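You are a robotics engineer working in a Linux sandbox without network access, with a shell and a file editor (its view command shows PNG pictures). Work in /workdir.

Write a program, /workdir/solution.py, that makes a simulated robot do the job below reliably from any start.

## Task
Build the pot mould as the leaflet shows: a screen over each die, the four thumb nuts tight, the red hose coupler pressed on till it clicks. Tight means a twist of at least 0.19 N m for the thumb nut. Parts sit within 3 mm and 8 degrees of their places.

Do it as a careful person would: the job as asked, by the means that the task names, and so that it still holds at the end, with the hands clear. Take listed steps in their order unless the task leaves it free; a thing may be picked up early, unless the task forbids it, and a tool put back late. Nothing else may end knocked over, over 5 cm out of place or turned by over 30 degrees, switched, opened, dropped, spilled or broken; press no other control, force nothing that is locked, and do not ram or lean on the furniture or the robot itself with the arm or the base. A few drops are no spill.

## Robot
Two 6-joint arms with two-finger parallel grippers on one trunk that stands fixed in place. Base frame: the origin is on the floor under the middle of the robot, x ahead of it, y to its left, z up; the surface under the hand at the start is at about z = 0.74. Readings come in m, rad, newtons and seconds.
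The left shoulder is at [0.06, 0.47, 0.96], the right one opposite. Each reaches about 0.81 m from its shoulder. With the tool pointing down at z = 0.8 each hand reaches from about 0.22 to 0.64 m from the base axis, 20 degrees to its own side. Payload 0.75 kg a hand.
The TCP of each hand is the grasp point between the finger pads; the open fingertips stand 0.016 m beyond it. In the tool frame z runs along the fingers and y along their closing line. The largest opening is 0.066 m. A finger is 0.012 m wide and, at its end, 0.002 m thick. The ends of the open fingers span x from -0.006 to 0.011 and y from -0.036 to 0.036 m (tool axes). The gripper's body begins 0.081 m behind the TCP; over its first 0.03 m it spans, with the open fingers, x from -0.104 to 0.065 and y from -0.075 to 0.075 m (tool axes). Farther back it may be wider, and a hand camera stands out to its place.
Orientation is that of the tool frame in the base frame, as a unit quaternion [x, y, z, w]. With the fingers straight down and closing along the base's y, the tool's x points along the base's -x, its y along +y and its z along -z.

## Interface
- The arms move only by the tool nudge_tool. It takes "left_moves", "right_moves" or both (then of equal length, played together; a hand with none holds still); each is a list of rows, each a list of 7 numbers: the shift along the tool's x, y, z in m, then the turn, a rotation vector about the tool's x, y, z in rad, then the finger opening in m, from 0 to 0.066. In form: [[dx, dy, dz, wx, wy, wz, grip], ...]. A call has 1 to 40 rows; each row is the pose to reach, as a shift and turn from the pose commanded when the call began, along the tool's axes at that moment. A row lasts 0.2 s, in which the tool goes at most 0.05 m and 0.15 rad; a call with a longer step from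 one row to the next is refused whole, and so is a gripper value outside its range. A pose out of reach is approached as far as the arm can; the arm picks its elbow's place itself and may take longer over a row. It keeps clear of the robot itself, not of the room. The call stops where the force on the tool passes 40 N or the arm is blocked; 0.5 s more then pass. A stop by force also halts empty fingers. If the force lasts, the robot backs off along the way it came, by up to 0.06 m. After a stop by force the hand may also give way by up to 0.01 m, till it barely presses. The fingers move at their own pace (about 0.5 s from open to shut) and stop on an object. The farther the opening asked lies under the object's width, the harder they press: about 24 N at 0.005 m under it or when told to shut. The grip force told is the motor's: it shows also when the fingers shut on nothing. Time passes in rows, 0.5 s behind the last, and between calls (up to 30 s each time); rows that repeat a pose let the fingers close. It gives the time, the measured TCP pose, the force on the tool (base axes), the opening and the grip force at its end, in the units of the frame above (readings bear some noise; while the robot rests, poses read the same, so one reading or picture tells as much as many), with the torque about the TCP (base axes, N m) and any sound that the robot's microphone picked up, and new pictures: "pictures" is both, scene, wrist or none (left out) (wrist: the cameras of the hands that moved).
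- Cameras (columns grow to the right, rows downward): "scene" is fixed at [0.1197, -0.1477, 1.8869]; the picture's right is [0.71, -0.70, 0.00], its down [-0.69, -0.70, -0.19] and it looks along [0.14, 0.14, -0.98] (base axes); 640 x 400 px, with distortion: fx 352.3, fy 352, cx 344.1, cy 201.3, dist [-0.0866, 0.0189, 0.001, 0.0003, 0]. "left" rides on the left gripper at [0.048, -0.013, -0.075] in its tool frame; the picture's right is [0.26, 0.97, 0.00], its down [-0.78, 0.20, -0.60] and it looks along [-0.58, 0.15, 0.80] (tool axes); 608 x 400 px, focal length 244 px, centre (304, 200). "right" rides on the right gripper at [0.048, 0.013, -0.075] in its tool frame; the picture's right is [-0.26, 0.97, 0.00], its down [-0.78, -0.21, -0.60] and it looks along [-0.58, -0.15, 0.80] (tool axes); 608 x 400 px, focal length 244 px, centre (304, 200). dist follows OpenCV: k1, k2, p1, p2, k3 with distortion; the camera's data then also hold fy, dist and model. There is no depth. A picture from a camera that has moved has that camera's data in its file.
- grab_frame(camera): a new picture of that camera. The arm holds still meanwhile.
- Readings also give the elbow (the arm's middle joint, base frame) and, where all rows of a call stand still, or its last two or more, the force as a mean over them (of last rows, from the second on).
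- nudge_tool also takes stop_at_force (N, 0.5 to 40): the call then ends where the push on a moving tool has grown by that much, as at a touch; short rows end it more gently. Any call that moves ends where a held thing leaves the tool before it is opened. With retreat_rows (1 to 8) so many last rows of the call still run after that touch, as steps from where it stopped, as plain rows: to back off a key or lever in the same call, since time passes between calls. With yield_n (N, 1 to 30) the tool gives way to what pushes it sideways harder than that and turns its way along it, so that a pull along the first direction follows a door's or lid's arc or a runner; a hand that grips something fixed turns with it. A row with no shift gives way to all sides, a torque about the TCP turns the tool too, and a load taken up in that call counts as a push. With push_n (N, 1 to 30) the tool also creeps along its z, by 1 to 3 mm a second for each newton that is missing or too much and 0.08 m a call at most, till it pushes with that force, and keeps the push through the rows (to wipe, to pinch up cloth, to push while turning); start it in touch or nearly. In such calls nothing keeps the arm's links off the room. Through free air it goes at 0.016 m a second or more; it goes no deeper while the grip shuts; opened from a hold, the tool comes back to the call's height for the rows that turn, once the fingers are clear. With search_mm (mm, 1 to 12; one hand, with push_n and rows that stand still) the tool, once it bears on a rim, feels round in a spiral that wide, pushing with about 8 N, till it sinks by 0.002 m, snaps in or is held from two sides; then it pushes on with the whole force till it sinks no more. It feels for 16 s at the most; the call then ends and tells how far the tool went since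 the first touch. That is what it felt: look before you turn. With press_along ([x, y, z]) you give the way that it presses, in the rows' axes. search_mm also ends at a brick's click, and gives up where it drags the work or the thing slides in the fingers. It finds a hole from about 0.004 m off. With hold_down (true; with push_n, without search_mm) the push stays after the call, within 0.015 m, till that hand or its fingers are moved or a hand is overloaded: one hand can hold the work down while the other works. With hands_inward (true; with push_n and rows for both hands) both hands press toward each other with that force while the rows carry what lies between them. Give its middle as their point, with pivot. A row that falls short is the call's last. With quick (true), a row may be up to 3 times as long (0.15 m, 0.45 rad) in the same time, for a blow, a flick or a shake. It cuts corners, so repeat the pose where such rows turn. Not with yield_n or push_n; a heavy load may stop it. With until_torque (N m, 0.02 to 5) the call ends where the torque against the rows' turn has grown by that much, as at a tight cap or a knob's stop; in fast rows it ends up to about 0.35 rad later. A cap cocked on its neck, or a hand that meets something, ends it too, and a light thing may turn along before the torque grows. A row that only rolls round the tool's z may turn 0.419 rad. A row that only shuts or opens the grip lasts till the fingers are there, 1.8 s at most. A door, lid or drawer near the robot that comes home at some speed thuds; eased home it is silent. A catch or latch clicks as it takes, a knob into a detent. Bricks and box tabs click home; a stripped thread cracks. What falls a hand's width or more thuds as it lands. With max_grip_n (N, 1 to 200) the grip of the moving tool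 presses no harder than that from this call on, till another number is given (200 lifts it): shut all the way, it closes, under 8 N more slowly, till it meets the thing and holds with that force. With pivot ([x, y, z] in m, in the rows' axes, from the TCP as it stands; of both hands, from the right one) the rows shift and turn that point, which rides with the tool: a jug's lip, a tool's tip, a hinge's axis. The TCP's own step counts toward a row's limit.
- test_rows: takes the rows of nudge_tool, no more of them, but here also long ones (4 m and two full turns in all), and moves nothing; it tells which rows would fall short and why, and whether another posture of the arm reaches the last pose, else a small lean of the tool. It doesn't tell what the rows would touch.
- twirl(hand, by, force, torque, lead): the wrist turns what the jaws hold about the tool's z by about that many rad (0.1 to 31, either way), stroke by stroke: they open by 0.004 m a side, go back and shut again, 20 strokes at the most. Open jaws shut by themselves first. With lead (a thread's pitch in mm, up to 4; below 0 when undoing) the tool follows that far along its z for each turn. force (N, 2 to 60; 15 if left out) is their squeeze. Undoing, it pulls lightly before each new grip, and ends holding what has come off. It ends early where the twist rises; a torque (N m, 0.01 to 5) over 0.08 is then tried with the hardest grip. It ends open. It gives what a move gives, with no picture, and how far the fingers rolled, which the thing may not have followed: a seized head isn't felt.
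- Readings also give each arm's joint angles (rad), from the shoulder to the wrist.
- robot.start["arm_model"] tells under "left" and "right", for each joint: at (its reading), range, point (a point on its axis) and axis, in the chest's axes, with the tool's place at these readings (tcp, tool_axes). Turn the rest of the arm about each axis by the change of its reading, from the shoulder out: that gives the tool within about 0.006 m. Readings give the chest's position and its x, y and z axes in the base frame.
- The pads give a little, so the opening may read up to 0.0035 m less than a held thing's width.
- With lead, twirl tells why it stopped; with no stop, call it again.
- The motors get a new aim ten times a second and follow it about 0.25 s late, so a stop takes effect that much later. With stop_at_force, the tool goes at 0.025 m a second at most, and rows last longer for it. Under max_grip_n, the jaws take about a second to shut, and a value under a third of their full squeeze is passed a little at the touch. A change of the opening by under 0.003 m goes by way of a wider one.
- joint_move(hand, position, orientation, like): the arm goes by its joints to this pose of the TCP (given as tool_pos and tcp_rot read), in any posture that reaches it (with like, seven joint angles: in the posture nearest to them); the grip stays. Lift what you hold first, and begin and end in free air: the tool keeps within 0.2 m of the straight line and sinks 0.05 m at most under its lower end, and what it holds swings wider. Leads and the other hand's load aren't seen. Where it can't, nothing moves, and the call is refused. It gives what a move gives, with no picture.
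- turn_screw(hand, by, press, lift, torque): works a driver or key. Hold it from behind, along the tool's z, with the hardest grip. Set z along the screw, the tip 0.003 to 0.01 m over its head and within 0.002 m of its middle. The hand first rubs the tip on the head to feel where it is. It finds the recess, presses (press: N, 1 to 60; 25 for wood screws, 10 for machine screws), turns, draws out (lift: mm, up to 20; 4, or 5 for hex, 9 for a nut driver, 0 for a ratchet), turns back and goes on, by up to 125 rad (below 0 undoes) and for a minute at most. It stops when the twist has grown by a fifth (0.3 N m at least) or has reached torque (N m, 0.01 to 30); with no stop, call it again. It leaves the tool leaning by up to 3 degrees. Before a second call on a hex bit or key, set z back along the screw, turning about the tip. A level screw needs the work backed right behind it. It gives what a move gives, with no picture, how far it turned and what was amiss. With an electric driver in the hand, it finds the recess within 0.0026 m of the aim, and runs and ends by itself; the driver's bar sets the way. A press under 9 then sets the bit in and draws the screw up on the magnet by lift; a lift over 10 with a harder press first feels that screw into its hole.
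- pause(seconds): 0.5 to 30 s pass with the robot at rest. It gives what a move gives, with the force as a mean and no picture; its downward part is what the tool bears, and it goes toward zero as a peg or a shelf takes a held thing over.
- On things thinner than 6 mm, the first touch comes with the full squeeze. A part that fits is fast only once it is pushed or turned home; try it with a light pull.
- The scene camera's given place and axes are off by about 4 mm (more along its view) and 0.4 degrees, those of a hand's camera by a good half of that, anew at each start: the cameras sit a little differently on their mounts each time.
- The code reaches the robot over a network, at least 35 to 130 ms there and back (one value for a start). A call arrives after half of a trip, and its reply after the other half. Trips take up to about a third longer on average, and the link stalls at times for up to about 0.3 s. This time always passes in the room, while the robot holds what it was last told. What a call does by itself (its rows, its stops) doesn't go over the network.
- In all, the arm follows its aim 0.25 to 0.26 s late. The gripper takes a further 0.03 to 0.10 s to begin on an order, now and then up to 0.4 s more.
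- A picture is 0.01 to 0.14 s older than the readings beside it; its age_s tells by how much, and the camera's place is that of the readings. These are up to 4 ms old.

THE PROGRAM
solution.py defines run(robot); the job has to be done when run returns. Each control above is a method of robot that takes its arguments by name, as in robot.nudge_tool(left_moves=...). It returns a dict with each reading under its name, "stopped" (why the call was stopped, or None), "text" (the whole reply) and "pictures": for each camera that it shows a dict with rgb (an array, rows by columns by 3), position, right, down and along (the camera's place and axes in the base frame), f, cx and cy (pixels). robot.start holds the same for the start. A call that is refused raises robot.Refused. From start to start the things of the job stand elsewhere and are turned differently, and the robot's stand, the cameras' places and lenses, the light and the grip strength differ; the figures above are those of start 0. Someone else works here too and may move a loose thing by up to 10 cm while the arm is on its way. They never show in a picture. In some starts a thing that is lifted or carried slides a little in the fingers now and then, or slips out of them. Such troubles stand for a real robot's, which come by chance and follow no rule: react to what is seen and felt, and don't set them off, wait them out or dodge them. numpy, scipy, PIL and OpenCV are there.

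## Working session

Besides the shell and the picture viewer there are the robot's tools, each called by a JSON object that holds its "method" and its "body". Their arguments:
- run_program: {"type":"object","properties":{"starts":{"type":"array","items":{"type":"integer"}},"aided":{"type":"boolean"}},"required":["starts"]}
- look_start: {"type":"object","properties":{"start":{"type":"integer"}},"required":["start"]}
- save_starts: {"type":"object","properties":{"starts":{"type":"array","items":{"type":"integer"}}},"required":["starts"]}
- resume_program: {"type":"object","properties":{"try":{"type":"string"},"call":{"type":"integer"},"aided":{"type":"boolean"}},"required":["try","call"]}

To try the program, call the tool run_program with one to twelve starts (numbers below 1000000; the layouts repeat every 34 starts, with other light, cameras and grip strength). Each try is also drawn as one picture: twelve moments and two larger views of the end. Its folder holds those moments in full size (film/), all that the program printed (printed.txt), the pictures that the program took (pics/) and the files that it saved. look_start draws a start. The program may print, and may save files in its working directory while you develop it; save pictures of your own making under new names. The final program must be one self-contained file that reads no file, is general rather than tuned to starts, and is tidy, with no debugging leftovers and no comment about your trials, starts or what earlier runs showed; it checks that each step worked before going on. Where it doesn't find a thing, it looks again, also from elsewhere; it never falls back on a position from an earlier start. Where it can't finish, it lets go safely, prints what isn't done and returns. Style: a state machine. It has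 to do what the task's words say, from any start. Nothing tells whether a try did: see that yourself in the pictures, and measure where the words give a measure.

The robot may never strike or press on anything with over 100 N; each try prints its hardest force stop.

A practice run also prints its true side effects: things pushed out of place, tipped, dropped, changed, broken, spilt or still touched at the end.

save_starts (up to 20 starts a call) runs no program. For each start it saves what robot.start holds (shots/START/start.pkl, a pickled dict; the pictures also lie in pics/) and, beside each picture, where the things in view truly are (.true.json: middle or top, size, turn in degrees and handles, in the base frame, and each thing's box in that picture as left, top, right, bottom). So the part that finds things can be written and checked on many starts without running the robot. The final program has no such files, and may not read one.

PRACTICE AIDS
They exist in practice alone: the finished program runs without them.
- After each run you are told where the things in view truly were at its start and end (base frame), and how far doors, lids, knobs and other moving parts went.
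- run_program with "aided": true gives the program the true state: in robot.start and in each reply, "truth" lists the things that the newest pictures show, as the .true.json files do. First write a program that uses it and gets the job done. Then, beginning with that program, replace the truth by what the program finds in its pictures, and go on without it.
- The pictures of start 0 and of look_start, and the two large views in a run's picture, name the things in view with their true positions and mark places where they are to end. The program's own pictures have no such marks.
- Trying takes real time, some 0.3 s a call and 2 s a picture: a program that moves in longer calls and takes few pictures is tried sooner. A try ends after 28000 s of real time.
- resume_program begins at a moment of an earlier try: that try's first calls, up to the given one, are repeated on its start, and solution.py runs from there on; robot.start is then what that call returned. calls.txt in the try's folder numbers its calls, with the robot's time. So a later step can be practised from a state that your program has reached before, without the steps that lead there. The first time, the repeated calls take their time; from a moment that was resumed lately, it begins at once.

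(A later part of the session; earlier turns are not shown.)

```bash
cd /workdir && cat src/30_picture.py src/40_arm.py
```

```text
# ---------------------------------------------------------------------------------------------
# Pictures and edge matching
# ---------------------------------------------------------------------------------------------

class Picture:
    """A picture with its camera's `frame`. `blind` marks pixels of the robot, `known` those of known things."""

    def __init__(self, data):
        self.rgb = data["rgb"]
        axes = np.array([data["right"], data["down"], data["along"]]).T
        self.frame = pose(data["position"], Rotation.from_matrix(axes).as_matrix())
        self.focal = np.array([data["f"], data.get("fy", data["f"])])
        self.centre = np.array([data["cx"], data["cy"]]) - 0.5
        self.distortion = data.get("dist")
        self.size = np.array(self.rgb.shape[1::-1])
        self.blind = np.zeros(self.rgb.shape[:2], np.uint8)
        self.blind[:3] = self.blind[-3:] = self.blind[:, :3] = self.blind[:, -3:] = 1
        self.known = np.zeros_like(self.blind)
        logs = cv2.GaussianBlur(np.log(self.rgb.astype(np.float32) + 25), (0, 0), 0.8)
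        self.tones = logs @ np.float32([[1 / 3, 1 / 3, 1 / 3], [0.7, 0, -0.7], [0.5, -1, 0.5]]).T
        self.slopes = [cv2.Sobel(self.tones, cv2.CV_32F, dx, 1 - dx, scale=1 / 8) for dx in (1, 0)]

    def project(self, points):
        """Pixels of points that are given in the camera's frame."""
        flat = points[..., :2] / np.maximum(points[..., 2:], 5 * MM)
        if self.distortion is not None:
            k1, k2, p1, p2, k3 = self.distortion
            x, y = flat[..., 0], flat[..., 1]
            r = np.minimum(x * x + y * y, 2)
            gain = 1 + r * (k1 + r * (k2 + r * k3))
            flat = np.stack([x * gain + 2 * p1 * x * y + p2 * (r + 2 * x * x),
                             y * gain + 2 * p2 * x * y + p1 * (r + 2 * y * y)], -1)
        return flat * self.focal + self.centre

    def pixels(self, points):
        """Pixels of points that are given in the base frame."""
        return self.project(apply(inverse(self.frame), points))

    def cover(self, mask, points, rim=0):
        """Paint the convex hull of points in the camera's frame into the mask."""
        hull = cv2.convexHull(self.project(points).clip(-4000, 4000).round().astype(np.int32))
        cv2.fillConvexPoly(mask, hull, 1)
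        if rim:
            cv2.polylines(mask, [hull], True, 1, 2 * rim)

    @staticmethod
    def sample(image, pixels):
        grid = np.float32(pixels if pixels.ndim == 3 else pixels[None])
        values = cv2.remap(image, grid, None, cv2.INTER_LINEAR, borderMode=cv2.BORDER_REPLICATE)
        return values if pixels.ndim == 3 else values[0]

    def shows(self, pixels):
        return self.sample(self.blind, pixels) == 0

    def contrast(self, pixels, normals):
        """Edge strength across each normal (N, 2) at its row of pixels (N, K, 2)."""
        gx, gy = (self.sample(slope, pixels) for slope in self.slopes)
        nx, ny = np.float32(normals).T[:, :, None, None]
        across, along = gx * nx + gy * ny, gx * ny - gy * nx
        return np.maximum(np.sqrt(np.einsum("ijk,ijk->ij", across, across))
                          - np.sqrt(np.einsum("ijk,ijk->ij", along, along)), 0)

    @cached_property
    def colours(self):
        """Masks of the kit's colours, judged against the table's own colour."""
        grid = np.mgrid[0.3:0.66:0.01, -0.5:0.5:0.01].reshape(2, -1).T
        spots = self.pixels(np.c_[grid, np.full(len(grid), TABLE)])
        spots = spots[self.sample(self.blind | self.known, spots) == 0]
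        table = np.median(self.sample(self.tones, spots) if len(spots) > 50 else self.tones[self.blind == 0], 0)
        light, warm, pink = np.moveaxis(self.tones - table, 2, 0)
        red = (warm > 0.06) & (pink > 0.025 + 0.35 * warm)
        brass = (warm > 0.28) & (pink < 0.1 * warm)
        blue = warm < -0.25
        plain = ~(red | brass | blue)
        busy = np.hypot(self.slopes[0][..., 0], self.slopes[1][..., 0]) > 0.025
        masks = {"red": red, "brass": brass, "blue": blue, "black": plain & (light < -0.36),
                 "steel": plain & (busy | (light > 0.25) | (light < -0.25) | (pink > 0.013)),
                 "table": (abs(light) < 0.36) & (abs(warm) < 0.035) & (abs(pink) < 0.016)}
        return {name: np.float32(mask & (self.blind == 0)) for name, mask in masks.items()}


class Contour:
    """The edge points of a shape that a picture can show, for a pose in the camera's frame."""

    def __init__(self, picture, shape, relative, screens=(), most=500):
        self.picture = picture
        samples, outline = shape.edges(inverse(relative)[:3, 3])
        points = apply(relative, samples[:, :3])
        pixels = picture.project(points)
        tangents = (picture.project(points + 1e-5 * samples[:, 3:6] @ relative[:3, :3].T) - pixels) / 1e-5
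        scale = np.linalg.norm(tangents, axis=1) + 1e-9
        weights = np.minimum(scale * samples[:, 12] / 3, 1) * np.where(outline, 1, 0.4)
        keep = np.flatnonzero((points[:, 2] > 0.02) & picture.shows(pixels))
        for other, other_relative in screens:
            if len(keep):
                back = inverse(other_relative)
                keep = keep[~other.hides(back[:3, 3], apply(back, points[keep]))]
        self.share = weights[keep].sum() / (weights.sum() + 1e-9)
        stride = len(keep) / most
        if stride > 1:
            keep, weights = keep[(np.arange(most) * stride).astype(int)], weights * stride
        self.points, self.weights = samples[keep, :3], weights[keep]
        self.normals = np.c_[tangents[keep, 1], -tangents[keep, 0]] / scale[keep, None]
        self.amount = self.weights.sum()

    @classmethod
    def of_lines(cls, picture, lines, relative):
        """A contour made of straight lines (N, 2, 3) that are all in view."""
        contour, count = cls.__new__(cls), 24
        along = np.linspace(0.1, 0.9, count)[:, None]
        tangents = np.diff(picture.project(apply(relative, lines)), axis=1)[:, 0]
        normals = tangents[:, ::-1] * (1, -1) / np.linalg.norm(tangents, axis=1)[:, None]
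        contour.picture, contour.normals = picture, np.repeat(normals, count, 0)
        contour.points = np.vstack([a + along * (b - a) for a, b in lines])
        contour.weights, contour.amount = np.ones(len(contour.points)), len(contour.points)
        return contour

    def scores(self, pixels):
        """How well the contour lies on edges for each of K placements (N, K, 2)."""
        contrast = self.picture.contrast(pixels, self.normals)
        return self.weights @ (self.picture.shows(pixels) * contrast / (contrast + 0.03)) / self.amount

    def measure(self, relative, reach):
        """Each point's distance to the likeliest edge, its weight, and its rate with the pose."""
        points = apply(relative, self.points)
        steps = np.arange(-reach - 1, reach + 1.01, 0.5)
        pixels = self.picture.project(points)[:, None] + self.normals[:, None] * steps[:, None]
        profile = self.picture.contrast(pixels, self.normals)
        inner = profile[:, 2:-2]
        peaks = (inner >= profile[:, 1:-3]) & (inner > profile[:, 3:-1]) & self.picture.shows(pixels[:, 2:-2])
        merit = peaks * inner / (inner + 0.03) * np.exp(-(steps[2:-2] / reach) ** 2)
        best, rows = merit.argmax(1) + 2, np.arange(len(points))
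        before, peak, after = (profile[rows, best + k] for k in (-2, 0, 2))
        gaps = steps[best] + np.clip((before - after) / np.minimum(before - 2 * peak + after, -1e-6) / 2, -0.5, 0.5)
        weights = self.weights * (merit.max(1) > 0) * peak ** 2 / (peak ** 2 + 0.012 ** 2)
        pull = np.c_[self.normals, -(self.normals * points[:, :2]).sum(1) / points[:, 2]]
        pull = pull * self.picture.focal[0] / points[:, 2:] @ relative[:3, :3]
        return gaps, weights, np.c_[pull, np.cross(self.points, pull)]

    def equations(self, relative, reach):
        """Robust normal equations for a nudge of the pose."""
        gaps, weights, rates = self.measure(relative, reach)
        weights = weights / (1 + (gaps / (0.6 * reach)) ** 2) ** 2 / (0.5 * reach) ** 2
        return rates.T @ (rates * weights[:, None]), rates.T @ (weights * gaps)

    def quality(self, relative):
        """The share of the contour that lies on an edge."""
        gaps, weights, _ = self.measure(relative, 2)
        slack = 0.5 + 0.25 * MM * self.picture.focal[0] / norm(relative[:3, 3])
        return float(weights @ np.exp(-0.5 * (gaps / slack) ** 2) / self.amount)


def fit_alone(picture, shape, frame, spread, screens=(), reaches=(4, 3, 3, 2, 2, 1.5)):
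    """Fit one shape with the camera held fixed. Gives its pose, the quality and the share in view."""
    start = relative = inverse(picture.frame) @ frame
    prior = np.diag(np.maximum(spread, 1e-6) ** -2.0)
    for count, reach in enumerate(reaches):
        if count % 3 == 0:
            contour = Contour(picture, shape, relative, screens, most=250)
            if contour.amount < 3:
                return frame, 0.0, 0.0
        matrix, vector = contour.equations(relative, reach)
        relative = nudged(relative, np.linalg.solve(matrix + prior, vector - prior @ between(start, relative)))
    return picture.frame @ relative, contour.quality(relative), contour.share


def sweep(picture, shape, frames, offsets, screens=(), keep=1):
    """Try each pose at each offset (base frame) and give the best few poses."""
    found = []
    for frame in frames:
        contour = Contour(picture, shape, inverse(picture.frame) @ frame, screens, most=110)
        if contour.amount > 3 and contour.share > 0.15:
            points = apply(frame, np.vstack([contour.points, contour.points.mean(0)]))
            pixels = picture.pixels(points)[:, None]
            rates = (picture.pixels(points[:, None] + np.eye(3) * 1e-5) - pixels) / 1e-5
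            common = np.float32(picture.pixels(points[-1] + offsets) - pixels[-1])
            own = np.float32(offsets) @ np.float32(rates[:-1] - rates[-1])
            scores = contour.scores(np.float32(pixels[:-1]) + common + own)
            found.append((scores.max(), shifted(frame, *offsets[scores.argmax()])))
    return [frame for _, frame in sorted(found, key=lambda entry: -entry[0])[:keep]]


def level_grid(reach, step):
    line = np.linspace(-reach, reach, 2 * int(np.ceil(reach / step)) + 1)
    return np.stack(np.meshgrid(line, line, [0.0]), -1).reshape(-1, 3)


def standing_spread(kind, shift, turn=10 * DEG):
    """How far a part that stands on a level surface may be from its believed pose."""
    return np.array([shift, shift, 0, 0, 0, turn if kind.folds else 0])


def held_spread(kind):
    return np.array([1.5 * MM] * 3 + [2.5 * DEG] * 2 + [2.5 * DEG if kind.folds else 0])


# ---------------------------------------------------------------------------------------------
# Finding things
# ---------------------------------------------------------------------------------------------

WORK_AREA = np.mgrid[0.16:0.86:0.003, -0.82:0.82:0.003].transpose(1, 2, 0)
BLOBS = {"bar": (5, 35, 0.12), "die": (17, 9, 0.35), "nut": (18, 7, 0.33), "coupler": (7, 6, 0.03),
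         "screen": (18, 11, 0.33)}     # height of the colour and blur in mm, least share of it


@dataclass
class Sighting:
    kind: Kind
    frame: np.ndarray
    merit: float


def find_plate(picture):
    starts = [pose((x, y, TABLE), rot_z(yaw * DEG))
              for x in (0.42, 0.58) for y in (-0.24, -0.08, 0.08, 0.24) for yaw in (-8, -4, 0, 4, 8)]
    fits = [fit_alone(picture, PLATE, frame, standing_spread(BASE, 10 * MM))
            for frame in sweep(picture, PLATE, starts, level_grid(0.08, 3 * MM), keep=6)]
    frame, quality, _ = max(fits, key=lambda fit: fit[1], default=(None, 0, 0))
    return Sighting(BASE, frame, quality)


def find_leaflet(picture, plate):
    """The pose of the leaflet's foot, which is somewhere behind the plate."""
    starts = [plate @ pose((0.21, y, 0), rot_z(yaw * DEG)) for y in (-0.16, 0, 0.16) for yaw in range(-21, 22, 3)]
    fits = [fit_alone(picture, LEAFLET, frame, standing_spread(BASE, 10 * MM))
            for frame in sweep(picture, LEAFLET, starts, level_grid(0.08, 4 * MM), keep=4)]
    frame, quality, _ = max(fits, key=lambda fit: fit[1], default=(None, 0, 0))
    return frame if quality > 0.3 else None


def colour_spots(picture, family):
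    """Places on the table where the picture shows the family's colour outside the known things."""
    height, blur, least = BLOBS[family]
    colour = next(kind.colour for kind in KINDS if kind.family == family)
    places = np.dstack([WORK_AREA, np.full(WORK_AREA.shape[:2], TABLE + height * MM)])
    pixels = picture.pixels(places)
    plan = picture.sample(picture.colours[colour] * (picture.known == 0), pixels)
    hidden = np.float32(picture.known | picture.blind)
    table = picture.sample(np.maximum(picture.colours["table"], 0.5 * hidden), pixels)
    share = cv2.GaussianBlur(plan, (0, 0), blur / 3) - 0.6 * cv2.GaussianBlur(plan, (0, 0), blur)
    peaks = (share > least) & (share == cv2.dilate(share, np.ones((9, 9))))
    peaks = np.argwhere(peaks & (cv2.GaussianBlur(table, (0, 0), 12) > 0.25))
    peaks = sorted(peaks, key=lambda at: -share[tuple(at)])[:2 * COUNTS[family] + 3]
    return [np.r_[WORK_AREA[tuple(at)], TABLE] for at in peaks]


def colour_merit(picture, kind, frame):
    """How far the part's pixels have its colour, and those round it the table's (0 to 1)."""
    relative = inverse(picture.frame) @ frame
    body, painted = np.zeros_like(picture.blind), np.zeros_like(picture.blind)
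    for solid in kind.shape.solids:
        picture.cover(body, apply(relative, solid.corners))
        picture.cover(painted, apply(relative, solid.corners), rim=2)
    free = (picture.blind == 0) & (picture.known == 0)
    inside = (body > 0) & free
    around = (cv2.dilate(painted, np.ones((5, 5))) > painted) & free
    if not inside.any() or not around.any():
        return 0.0
    colour, usual = {"bar": ("blue", 0.55), "coupler": ("red", 0.04), "screen": ("steel", 0.7)}.get(
        kind.family, (kind.colour, 0.85))
    return float(min(picture.colours[colour][inside].mean() / usual, 1)
                 * min(1.5 * picture.colours["table"][around].mean(), 1))


def identify(picture, family, place, screens):
    """The part of the family that best explains the picture near a place on the table."""
    pixel = norm(place - picture.frame[:3, 3]) / picture.focal[0]
    offsets = level_grid(0.1, 4 * MM) if family == "bar" else level_grid(16 * MM, min(2 * pixel, 2 * MM))
    best = Sighting(None, None, 0.0)
    for kind in KINDS:
        if kind.family == family:
            yaws = {0: [0], 2: range(0, 180, 4), 4: range(0, 90, 10)}[kind.folds]
            starts = [pose(place, rot_z(yaw * DEG)) for yaw in yaws]
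            for start in sweep(picture, kind.shape, starts, offsets, screens if family != "bar" else (), keep=2):
                frame, quality, share = fit_alone(picture, kind.shape, start, standing_spread(kind, 5 * MM), screens)
                merit = quality * min(share / 0.6, 1) * colour_merit(picture, kind, frame)
                if merit > best.merit:
                    best = Sighting(kind, frame, merit)
    return best


# ---------------------------------------------------------------------------------------------
# Arms
# ---------------------------------------------------------------------------------------------

UPPER_ARM, UPPER_KINK, FOREARM, HAND = 0.30586, 0.1961, 0.3, 0.1997
JOINT_LOW = np.array([-3.0, -1.8, 0.36, -3.0, 0.1, -3.03])
JOINT_HIGH = np.array([3.0, 1.215, 3.0, 3.0, 2.18, 3.03])
STIFFNESS = np.array([240.0, 240, 240, 80, 80, 80])     # N m per rad
WIDE = 0.066
DOWN = np.diag([-1.0, 1.0, -1.0])
PINCH = np.array([3.7, 0, 14.5]) * MM       # where the fingertips meet a part, in the tool frame

# How far an arm may differ from its readings: shoulder place and tilt, joint zeros, link lengths,
# sag of the three lifting joints, the hand's seat on the wrist, and a stray that is new in each posture.
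STRAY = np.array([0.5 * MM] * 3 + [0.15 * DEG] * 3)
ARM_SPREAD = np.r_[[5 * MM] * 3, [0.003] * 2, 0.012, 0.012, 0.02, 0.04, 0.04, 0.06, [1.5 * MM] * 2,
                   [0.008] * 3, [1.5 * MM] * 3, [0.005] * 2, STRAY]


class Trouble(Exception):
    """A step did not work out."""


def hand_pose(place, yaw, tilt):
    """The tool with its fingertips at a place, leaning by `tilt` from straight down toward `yaw`."""
    return pose(place, rot_z(yaw) @ rot_y(-tilt) @ DOWN) @ pose(-PINCH)


def hand_angles(frame):
    yaw = np.arctan2(-frame[0, 1], frame[1, 1])
    return yaw, np.arctan2(-frame[2, 0], -frame[2, 2])


def sag(joints):
    """How far the joints hang from their aims."""
    return np.array([0, 0.010 + 0.015 * np.sin(joints[1] + UPPER_KINK), 0.010, 0, 0, 0])


def slack(joints):
    """How far the joints trail their aims."""
    return np.array([0.004, 0, 0, 0.002, 0.003, 0.0045]) + 0.62 * sag(joints)


class Arm:
    """One arm: its calibrated kinematics, its camera and its moves, which are made in joint space.

    `joints` are the angles as read, `aim` the commanded ones. Poses are true ones unless they are
    called nominal.
    """

    def __init__(self, robot, side, belief):
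        self.robot, self.side, self.belief = robot, side, belief
        self.sign = 1 if side == "left" else -1
        start = robot.start
        self.shoulder = np.round(np.add(start["chest position"], start["arm_model"][side]["point"][1]), 3)
        self.mount = pose((0.048, -0.0127 * self.sign, -0.075),
                          rot_z(self.sign * 165.16 * DEG) @ rot_y(36.65 * DEG) @ rot_z(-90 * DEG))
        self.block = belief.add(ARM_SPREAD)
        self.errors = np.zeros(len(ARM_SPREAD))
        self.senses = np.array([-self.sign, 1, 1, -self.sign, 1, -self.sign])
        self.trim = np.zeros(6)
        self.synced = False
        self.held = None
        self.load = 0.0
        self.parked = False
        self.heard = ""
        self.read(start)
        self.aim = self.goal = self.joints
        self.grip = self.opening

    # Kinematics

    def forward(self, joints, errors=None):
        """The tool's pose at these readings: the nominal one, or with the given errors."""
        e = np.zeros(len(ARM_SPREAD)) if errors is None else errors
        q = joints + e[5:11]
        q[[1, 2, 4]] += e[13:16] * np.sin([q[1] + UPPER_KINK, q[1] + q[2], q[1] + q[2] + q[4]])
        turn = rot_of((e[3], e[4], 0)) @ rot_z(q[0])
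        elbow = self.shoulder + e[:3] + turn @ rot_y(q[1] + UPPER_KINK)[:, 2] * (UPPER_ARM + e[11])
        turn = turn @ rot_y(q[1] + q[2])
        wrist = pose(elbow + turn[:, 2] * (FOREARM + e[12]), turn @ rot_z(q[3]) @ rot_y(q[4]) @ rot_z(q[5]))
        return nudged(wrist, np.r_[e[16:19] + HAND * UP, e[19:21], 0] + e[21:])

    def nominal_joints(self, frame):
        """Joint angles for a nominal pose; beyond reach the elbow's bend goes on below zero."""
        wrist = frame[:3, 3] - HAND * frame[:3, 2] - self.shoulder
        cosine = (wrist @ wrist - UPPER_ARM ** 2 - FOREARM ** 2) / (2 * UPPER_ARM * FOREARM)
        bend = np.arccos(np.clip(cosine, -1, 1))
        heading = np.arctan2(wrist[1], wrist[0])
        lift = (np.arctan2(np.hypot(*wrist[:2]), wrist[2])
                - np.arctan2(FOREARM * np.sin(bend), UPPER_ARM + FOREARM * np.cos(bend)))
        m = (rot_z(heading) @ rot_y(lift + bend)).T @ frame[:3, :3]
        return np.array([heading, lift - UPPER_KINK, bend + UPPER_KINK - max(cosine - 1, 0),
                         np.arctan2(m[1, 2], m[0, 2]), np.arccos(np.clip(m[2, 2], -1, 1)),
                         np.arctan2(m[2, 1], -m[2, 0])])

    def solve(self, frame):
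        """The readings at which the tool truly has this pose."""
        joints = self.nominal_joints(frame)
        for _ in range(3):
            slip = inverse(self.forward(joints, self.errors)) @ self.forward(joints)
            joints = self.nominal_joints(frame @ slip)
        return joints

    def jacobian(self, joints):
        """The TCP's velocity and spin (base frame) for each joint's turn."""
        here = self.forward(joints)
        steps = [between(here, self.forward(joints + 1e-5 * unit)) / 1e-5 for unit in np.eye(6)]
        return np.kron(np.eye(2), here[:3, :3]) @ np.array(steps).T

    @property
    def tool(self):
        return self.forward(self.joints, self.errors)

    def camera_frame(self, errors):
        return self.forward(self.joints, errors) @ self.mount

    def heading(self, place):
        return np.arctan2(place[1] - self.shoulder[1], place[0] - self.shoulder[0])

    # Readings

    def read(self, reply):
        joints = np.delete(reply[self.side + "_joint angles"], 2) * self.senses
        miss = reply[self.side + "_tool_pos"] - self.forward(joints)[:3, 3]
        rates = self.jacobian(joints)[:3]
        self.joints = joints + rates.T @ np.linalg.solve(rates @ rates.T + 0.1 * np.eye(3), miss)
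        self.opening = min(reply[self.side + "_width"], WIDE)
        self.squeeze = reply[self.side + "_finger_force"]
        self.force = np.array(reply[self.side + "_force"])
        self.moment = np.array(reply[self.side + "_moment"])
        self.heard += str(reply.get("heard", ""))

    def picture(self):
        """A new picture of the hand's camera with the fingers masked."""
        self.read(self.robot.pause(seconds=0.5))
        picture = Picture(self.robot.grab_frame(camera=self.side)["pictures"][self.side])
        self.errors[-6:] = 0
        self.belief.reset(self.block[-6:], STRAY)
        picture.frame = self.camera_frame(self.errors)
        for piece in FINGER_PIECES:
            for points in both_fingers(piece, self.opening):
                picture.cover(picture.blind, apply(inverse(self.mount), points), rim=4)
        return picture

    def fit_mount(self):
        """Find the camera's place on the hand from the outline of the fingertips. True if it fits."""
        picture = Picture(self.robot.grab_frame(camera=self.side)["pictures"][self.side])
        lines = np.vstack(both_fingers(FINGER_OUTLINE, self.opening))
        contour = Contour.of_lines(picture, lines, inverse(self.mount))
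        prior = np.diag(np.array([3 * MM] * 3 + [0.002] * 3) ** -2)
        fits = []
        for offset in level_grid(2 * MM, 2 * MM):
            relative = inverse(self.mount) @ pose(offset)
            for reach in (8, 8, 6, 6, 4, 4, 3, 2, 2):
                matrix, vector = contour.equations(relative, reach)
                so_far = between(inverse(self.mount), relative)
                relative = nudged(relative, np.linalg.solve(matrix + prior, vector - prior @ so_far))
            fits.append((contour.quality(relative), relative))
        quality, relative = max(fits, key=lambda fit: fit[0])
        log("mount", self.side, "%.2f" % quality, between(self.mount, inverse(relative)) * 1e3)
        if quality > 0.75:
            self.mount = inverse(relative)
        return quality > 0.75

    # Moves

    def divided(self, start, stops, shift, turn):
        """Joint angles that lead from the start through the stops in steps of at most this size."""
        rows = [start]
        for stop in stops:
            frames = [self.forward(joints) for joints in np.linspace(rows[-1], stop, 4)]
            steps = [between(a, b) for a, b in zip(frames, frames[1:])]
            need = 3 * max(max(norm(step[:3]) / shift, norm(step[3:]) / turn) for step in steps)
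            rows += list(np.linspace(rows[-1], stop, int(need) + 2)[1:])
        return rows[1:]

    def command(self, aims):
        """Send these motor aims as rows."""
        aims = self.divided(self.aim, np.clip(aims, JOINT_LOW, JOINT_HIGH), 0.049, 0.148)
        while aims:
            origin, rows = self.forward(self.aim), []
            while aims and len(rows) < 40 and (not rows or norm(rows[-1][3:6]) < 2.6):
                self.aim = aims.pop(0)
                trace(self)
                rows.append([*between(origin, self.forward(self.aim)).tolist(), self.grip])
            reply = self.robot.nudge_tool(**{self.side + "_moves": rows})
            self.read(reply)
            note(self, reply)
            if reply["stopped"] or "out of reach" in reply["text"]:
                self.aim, self.synced = self.joints - sag(self.joints), False
                raise Trouble(f"the {self.side} arm fell short: {reply['stopped'] or 'out of reach'}")

    def sync(self):
        """In free air, command the present pose outright, so that the aim is known exactly."""
        joints = np.clip(self.joints - sag(self.joints), JOINT_LOW, JOINT_HIGH)
        frame = self.forward(joints)
        self.read(self.robot.joint_move(
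            hand=self.side, position=frame[:3, 3].tolist(), like=np.insert(joints * self.senses, 2, 0).tolist(),
            orientation=Rotation.from_matrix(frame[:3, :3]).as_quat().tolist()))
        self.aim, self.synced = joints, True

    def follow(self, goals, pace=1.0, press=0.0):
        """Lead the joints through these readings, allowing for sag, slack and load; press down in N."""
        goals = np.array(self.divided(self.joints, goals, 0.045 * pace, 0.135 * max(pace, 0.5)))
        ways = np.clip(np.diff(goals, axis=0, prepend=[self.joints]) / 0.002, -1, 1)
        self.command([goal - sag(goal) + way * slack(goal) - self.trim
                      + self.jacobian(goal)[2] * (self.load - press) / STIFFNESS for goal, way in zip(goals, ways)])
        self.goal = goals[-1]

    def go(self, *frames, pace=1.0, press=0.0):
        self.follow([self.solve(frame) for frame in frames], pace, press)

    def slide(self, frame, pace):
        """Go to a pose along a straight line."""
        step = between(self.tool, frame)
        shares = np.linspace(0, 1, int(max(norm(step[:3]) / 0.02, norm(step[3:]) / 0.12)) + 2)[1:]
        self.go(*[nudged(self.tool, share * step) for share in shares], pace=pace)

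    def learn(self, gain):
        """In free air, trim the aim by part of what the joints fell short."""
        self.trim = np.clip(self.trim + gain * (self.joints - self.goal), -0.02, 0.02)

    def miss(self, frame):
        return apply(self.tool, PINCH) - apply(frame, PINCH)

    def settle(self, frame, tolerance, tries=4):
        for _ in range(tries):
            self.slide(frame, 0.3)
            self.learn(0.5)
            log("  settle", self.miss(frame) * 1e3)
            if norm(self.miss(frame) * (1, 1, 0.5)) < tolerance:
                break

        self.grip = float(np.clip(opening, 0, WIDE))
        self.command([self.aim])
```

```bash
cd /workdir && cat src/50_world.py
```

```text
# ---------------------------------------------------------------------------------------------
# What is believed about the cameras, the arms and the things
# ---------------------------------------------------------------------------------------------

FOUND = 0.5     # the share of a part's edges that must show for it to count as found


class Belief:
    """The joint covariance of everything that is estimated; each owner keeps its own mean."""

    def __init__(self):
        self.covariance = np.zeros((0, 0))

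    def add(self, spread):
        block = np.arange(len(spread)) + len(self.covariance)
        self.covariance = np.pad(self.covariance, (0, len(spread)))
        self.loosen(block, spread)
        return block

    def loosen(self, block, spread):
        self.covariance[block, block] += np.square(spread)

    def reset(self, block, spread):
        self.covariance[block] = self.covariance[:, block] = 0
        self.loosen(block, spread)


class SceneCamera:
    def __init__(self, robot, belief):
        self.robot = robot
        self.given = Picture(robot.start["pictures"]["scene"]).frame
        self.block = belief.add([4 * MM, 4 * MM, 8 * MM] + [0.35 * DEG] * 3)
        self.errors = np.zeros(6)
        self.held = None

    def camera_frame(self, errors):
        return nudged(self.given, errors)

    def picture(self):
        picture = Picture(self.robot.grab_frame(camera="scene")["pictures"]["scene"])
        picture.frame = self.camera_frame(self.errors)
        return picture


class Thing:
    """A part. Its `frame` is in the base frame, or in the tool's while an arm holds it."""

    def __init__(self, kind, frame, block):
        self.kind, self.frame, self.block = kind, frame, block
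        self.sure = False                   # has its kind been checked from near by?
        self.slot = None
        self.quality = self.share = 0.0     # in the last picture
        self.failures = 0

    @property
    def place(self):
        return self.frame[:3, 3]


def adjoint(frame):
    """Turns a nudge of a frame's child into the same motion as a nudge of the frame itself."""
    rot = frame[:3, :3]
    return np.block([[rot, np.cross(frame[:3, 3], rot.T).T], [np.zeros((3, 3)), rot]])


class World:
    """Tracks the things and calibrates arms and cameras on them, with one Kalman filter."""

    def __init__(self, robot):
        self.belief = Belief()
        self.arms = [Arm(robot, side, self.belief) for side in ("left", "right")]
        self.scene = SceneCamera(robot, self.belief)
        self.things = []
        self.plate = self.leaflet = self.rim = self.table = None
        self.traces = {}

    def add(self, sighting):
        thing = Thing(sighting.kind, sighting.frame, self.belief.add(np.zeros(6)))
        self.things.append(thing)
        self.put(thing, sighting.frame, standing_spread(thing.kind, 20 * MM))
        return thing

    def put(self, thing, frame, spread):
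        thing.frame = frame
        self.belief.reset(thing.block, spread)

    def standing(self):
        return [thing for thing in self.things if all(thing is not arm.held for arm in self.arms)]

    def loose(self):
        return [thing for thing in self.standing() if thing is not self.plate and not thing.slot]

    def seat(self, slot):
        return self.plate.frame @ slot.frame

    def mark_table(self):
        """Take the area that the things span as known to be table."""
        feet = np.vstack([apply(thing.frame, thing.kind.shape.corners)[:, :2] for thing in self.standing()])
        self.rim = cv2.convexHull(np.float32(feet))
        spots = np.insert(WORK_AREA[::5, ::5].reshape(-1, 2), 2, TABLE, axis=1)
        self.table = [spot for spot in spots if self.bears([spot])]

    def bears(self, points):
        return all(cv2.pointPolygonTest(self.rim, (float(x), float(y)), False) > 0 for x, y, _ in points)

    @staticmethod
    def relative(camera, picture, thing):
        return inverse(camera.mount if thing is camera.held else picture.frame) @ thing.frame

    def in_view(self, camera, picture):
        """The things that may show in the picture, with their poses in the camera's frame."""
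        found = {}
        for thing in self.standing():
            relative = self.relative(camera, picture, thing)
            corners = apply(relative, thing.kind.shape.corners)
            pixels = picture.project(corners[corners[:, 2] > 0.01])
            if ((pixels > 0) & (pixels < picture.size)).all(1).any():
                found[thing] = relative
        if camera.held:
            found[camera.held] = self.relative(camera, picture, camera.held)
        return found

    @staticmethod
    def screens(view, thing=None):
        """The shapes in view that may hide the thing, or all of them."""
        def overlaps(other):
            a, b = view[thing][:3, 3], view[other][:3, 3]
            widths = sum(1.3 * np.hypot(t.kind.radius, t.kind.height) / norm(view[t][:3, 3]) for t in (thing, other))
            return norm(a / norm(a) - b / norm(b)) < widths
        return [(other.kind.shape, relative) for other, relative in view.items()
                if other is not thing and (thing is None or overlaps(other))]

    def contours(self, camera, picture):
        view = self.in_view(camera, picture)
        farthest = np.inf if camera is self.scene else 0.5
        found = {}
        for thing, relative in view.items():
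            if norm(relative[:3, 3]) < farthest:
                contour = Contour(picture, thing.kind.shape, relative, self.screens(view, thing))
                if contour.amount > 6:
                    found[thing] = contour
        return found

    def turned_onto_edges(self, camera, picture, reach):
        """Camera poses, turned by up to `reach`, at which the contours lie best on edges."""
        contours = self.contours(camera, picture)
        shifts = np.float32(level_grid(reach * picture.focal[0], 2)[:, :2])
        side = round(len(shifts) ** 0.5)
        found = []
        for roll in level_grid(reach, 1.2 * DEG)[:, 0][:2 * int(np.ceil(reach / (1.2 * DEG))) + 1]:
            frame, total = picture.frame @ pose(rot=rot_z(roll)), np.zeros(len(shifts))
            for thing, contour in contours.items():
                if thing is not camera.held:
                    pixels = np.float32(picture.project(apply(inverse(frame) @ thing.frame, contour.points)))
                    flat = np.float32((pixels - picture.centre) / picture.focal)
                    moved = pixels[:, None] + shifts + flat[:, None] * (flat @ shifts.T)[..., None]
                    total += contour.scores(moved) * contour.amount
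            total = cv2.GaussianBlur(total.reshape(side, side), (0, 0), 1).ravel()
            right, down = shifts[total.argmax()] / picture.focal
            found.append((total.max(), frame @ pose(rot=rot_of((down, -right, 0)))))
        return [frame for _, frame in sorted(found, key=lambda entry: -entry[0])[:3]]

    def camera_rates(self, camera):
        """How the camera's pose changes with each entry of the belief."""
        frame = camera.camera_frame(camera.errors)
        rates = np.zeros((6, len(self.belief.covariance)))
        for index, unit in zip(camera.block, np.eye(len(camera.block))):
            rates[:, index] = between(frame, camera.camera_frame(camera.errors + 1e-5 * unit)) / 1e-5
        return rates

    def turn_doubt(self, camera):
        """How far the camera may be turned from its believed pose, seen from the plate."""
        frame = camera.camera_frame(camera.errors)
        rates = self.camera_rates(camera)[3:]
        rates[:, self.plate.block[3:]] -= frame[:3, :3].T @ self.plate.frame[:3, :3]
        return np.sqrt(np.linalg.eigvalsh(rates @ self.belief.covariance @ rates.T)[-1])

    def update(self, camera, picture):
        """Fit all that is believed to the picture."""
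        for thing in self.things:
            thing.quality = thing.share = 0.0
        frame = picture.frame = camera.camera_frame(camera.errors)
        covariance, rates, doubt = self.belief.covariance, self.camera_rates(camera), self.turn_doubt(camera)
        starts = [frame]
        if doubt > 0.6 * DEG and camera is not self.scene:
            starts += self.turned_onto_edges(camera, picture, min(3 * doubt, 10 * DEG))
        gain = covariance @ rates.T @ np.linalg.inv(rates @ covariance @ rates.T)
        fits = [Fit(self, camera, picture, rates, gain @ between(frame, start)) for start in starts]
        max(fits, key=lambda fit: fit.merit).commit()

    def screens_of(self, camera, picture, thing):
        return self.screens({**self.in_view(camera, picture), thing: self.relative(camera, picture, thing)}, thing)

    def seek_held(self, arm, picture):
        """Find the held part in the picture, also if it has slid or swung in the fingers."""
        thing, tool = arm.held, picture.frame @ inverse(arm.mount)
        shape, spread = thing.kind.shape, held_spread(thing.kind)
        frame, quality, _ = fit_alone(picture, shape, tool @ thing.frame, spread)
        starts = [tool @ pose(PINCH, rot_y(swing * DEG)) @ pose(-PINCH) @ thing.frame
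                  for swing in range(-24, 25, 3 if thing.kind.family == "bar" else 8)]
        offsets = level_grid(10 * MM, 1 * MM)[:, (0, 2, 1)] @ tool[:3, :3].T
        fits = [fit_alone(picture, shape, start, spread) for start in sweep(picture, shape, starts, offsets, keep=3)]
        frame, best, _ = max(fits + [(frame, quality + 0.08, 1)], key=lambda fit: fit[1])
        moved = between(tool @ thing.frame, frame)
        log("  held", thing.kind.name, "%.2f" % quality, ["%.2f" % f[1] for f in fits], moved * 1e3)
        if best > quality + 0.08 or norm(moved[:3]) > 1.5 * MM:
            self.put(thing, inverse(tool) @ frame, spread)
        else:
            self.belief.loosen(thing.block, spread / 4)
        return best > FOUND

    def seek_standing(self, camera, picture, thing):
        """Find a standing part in the picture round its believed pose, and tell round from square."""
        screens, fits = self.screens_of(camera, picture, thing), []
        for kind in [kind for kind in KINDS if kind.family == thing.kind.family]:
            yaws = {0: [0], 2: range(-4, 5), 4: range(-45, 45, 9)}[kind.folds]
            starts = [thing.frame @ pose(rot=rot_z(yaw * DEG)) for yaw in yaws]
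            spread = standing_spread(kind, 8 * MM) + np.array([0, 0, 0.3 * MM, 0.2 * DEG, 0.2 * DEG, 0])
            for start in sweep(picture, kind.shape, starts, level_grid(15 * MM, 1.25 * MM), screens, keep=2):
                frame, quality, share = fit_alone(picture, kind.shape, start, spread, screens)
                fits.append(Sighting(kind, frame, quality * min(share / 0.3, 1)))
        best = max(fits, key=lambda fit: fit.merit, default=Sighting(thing.kind, thing.frame, 0))
        log("  seek", thing.kind.name, ["%s %.2f" % (f.kind.name[0], f.merit) for f in fits], between(thing.frame, best.frame) * 1e3)
        if best.merit > FOUND:
            thing.kind, thing.sure = best.kind, norm(thing.place - picture.frame[:3, 3]) < 0.25
            level = pose((*best.frame[:2, 3], thing.place[2]), rot_z(yaw_of(best.frame)))
            self.put(thing, level, standing_spread(best.kind, 8 * MM))
        return best.merit > FOUND

    def missing(self, family):
        return COUNTS[family] - sum(thing.kind.family == family for thing in self.things)

    def forget(self, thing, place):
        """Give up a part that is not where it was believed to be; `place` is where to look first."""
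        log("FORGET", thing.kind.name, place)
        self.things.remove(thing)
        self.traces[thing.kind.family] = place

    def review(self, camera, picture):
        """Check the loose parts nearby whose kind is not sure or that did not show. True if any was found."""
        found = False
        for thing in self.loose():
            near = norm(thing.place - picture.frame[:3, 3]) < 0.25 + 0.1 * (thing.quality < 0.2)
            if near and thing.share > 0.6 and (thing.quality < Fit.GOOD or not thing.sure):
                if self.seek_standing(camera, picture, thing):
                    found = True
                elif thing.quality < 0.3:
                    self.forget(thing, thing.place)
        return found

    def discover(self, camera, picture):
        """Add the parts that the picture shows on the table and that are not known. True if there are any."""
        count = len(self.things)
        for family in filter(self.missing, COUNTS):
            view = self.in_view(camera, picture)
            for thing, relative in view.items():
                for solid in thing.kind.shape.solids:
                    picture.cover(picture.known, apply(relative, solid.corners), rim=1)
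            sightings = [identify(picture, family, spot, self.screens(view)) for spot in colour_spots(picture, family)
                         if camera is self.scene or norm(spot - picture.frame[:3, 3]) < 0.5]
            for sighting in sorted(sightings, key=lambda sighting: -sighting.merit):
                if sighting.merit < (0.36 if camera is self.scene else 0.45) or not self.missing(family):
                    break
                if all(norm(sighting.frame[:3, 3] - thing.place) > (0.05 if family == "bar" else 0.022)
                       for thing in self.standing()):
                    self.add(sighting)
                    log("found", sighting.kind.name, fmt(sighting.frame), "%.2f" % sighting.merit)
        return len(self.things) > count

    def look(self, camera, thing=None):
        """Take a picture and learn from it. With a thing: search for it, and tell if it was found."""
        picture = camera.picture()
        found = thing is not None and (self.seek_held(camera, picture) if thing is camera.held
                                       else self.seek_standing(camera, picture, thing))
        self.update(camera, picture)
        if camera is self.scene or self.turn_doubt(camera) < 0.3 * DEG:
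            reviewed = camera is not self.scene and self.review(camera, picture)
            if self.discover(camera, picture) or reviewed:
                self.update(camera, picture)
        record(self, camera, picture)
        return found


class Fit:
    """One attempt to explain a picture by a change of all that the world believes."""

    GOOD = 0.4

    def __init__(self, world, camera, picture, camera_rates, change):
        self.world, self.camera, self.picture, self.change = world, camera, picture, change
        picture.frame = self.camera_frame()
        self.contours = world.contours(camera, picture)
        self.rates = {}
        for thing in self.contours:
            rates = -adjoint(inverse(thing.frame) @ picture.frame) @ camera_rates * (thing is not camera.held)
            rates[:, thing.block] = np.eye(6)
            self.rates[thing] = rates
        self.used = list(self.contours)
        for reach in (3, 2) if camera is world.scene else (8, 6, 5, 4, 3, 3, 2):
            self.step(reach)
        self.judge()
        self.used = [thing for thing in self.contours if self.qualities[thing] > self.GOOD * self.leniency(thing)]
        for reach in (2, 1.5):
            self.step(reach)
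        self.judge()

    def leniency(self, thing):
        return 0.6 if thing is self.world.plate else 1.0

    def camera_frame(self):
        return self.camera.camera_frame(self.camera.errors + self.change[self.camera.block])

    def relatives(self, things):
        eye = inverse(self.camera_frame())
        return [(thing, (inverse(self.camera.mount) if thing is self.camera.held else eye)
                 @ nudged(thing.frame, self.change[thing.block])) for thing in things]

    def step(self, reach):
        covariance = self.world.belief.covariance
        self.information, pull = np.zeros_like(covariance), np.zeros(len(covariance))
        for thing, relative in self.relatives(self.used):
            matrix, vector = self.contours[thing].equations(relative, reach)
            rates = self.rates[thing]
            bias = 0.15 * MM + 0.15 * norm(relative[:3, 3]) / self.picture.focal[0]
            sight = relative[:3, :3].T @ relative[:3, 3] / thing.kind.radius
            doubt = np.diag([bias] * 3 + [bias / thing.kind.radius] * 3) ** 2
            doubt[:3, :3] += np.outer(sight, sight) * (bias * 0.7) ** 2
            discount = rates.T @ np.linalg.inv(np.eye(6) + matrix @ doubt)
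            self.information += discount @ matrix @ rates
            pull += discount @ (vector + matrix @ rates @ self.change)
        self.change = np.linalg.solve(np.eye(len(pull)) + covariance @ self.information, covariance @ pull)

    def judge(self):
        self.qualities = {thing: self.contours[thing].quality(relative)
                          for thing, relative in self.relatives(self.contours)}
        amounts = [contour.amount for contour in self.contours.values()]
        self.merit = float(np.dot(amounts, list(self.qualities.values())) / (sum(amounts) + 5))

    def commit(self):
        belief = self.world.belief
        trace(None, self.merit)
        for thing, contour in self.contours.items():
            thing.quality, thing.share = self.qualities[thing], contour.share
        self.picture.frame = self.camera_frame()
        for owner in (*self.world.arms, self.world.scene):
            owner.errors = owner.errors + self.change[owner.block]
        for thing in self.world.things:
            thing.frame = nudged(thing.frame, self.change[thing.block])
        after = np.linalg.solve(np.eye(len(self.change)) + belief.covariance @ self.information, belief.covariance)
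        belief.covariance = (after + after.T) / 2
```

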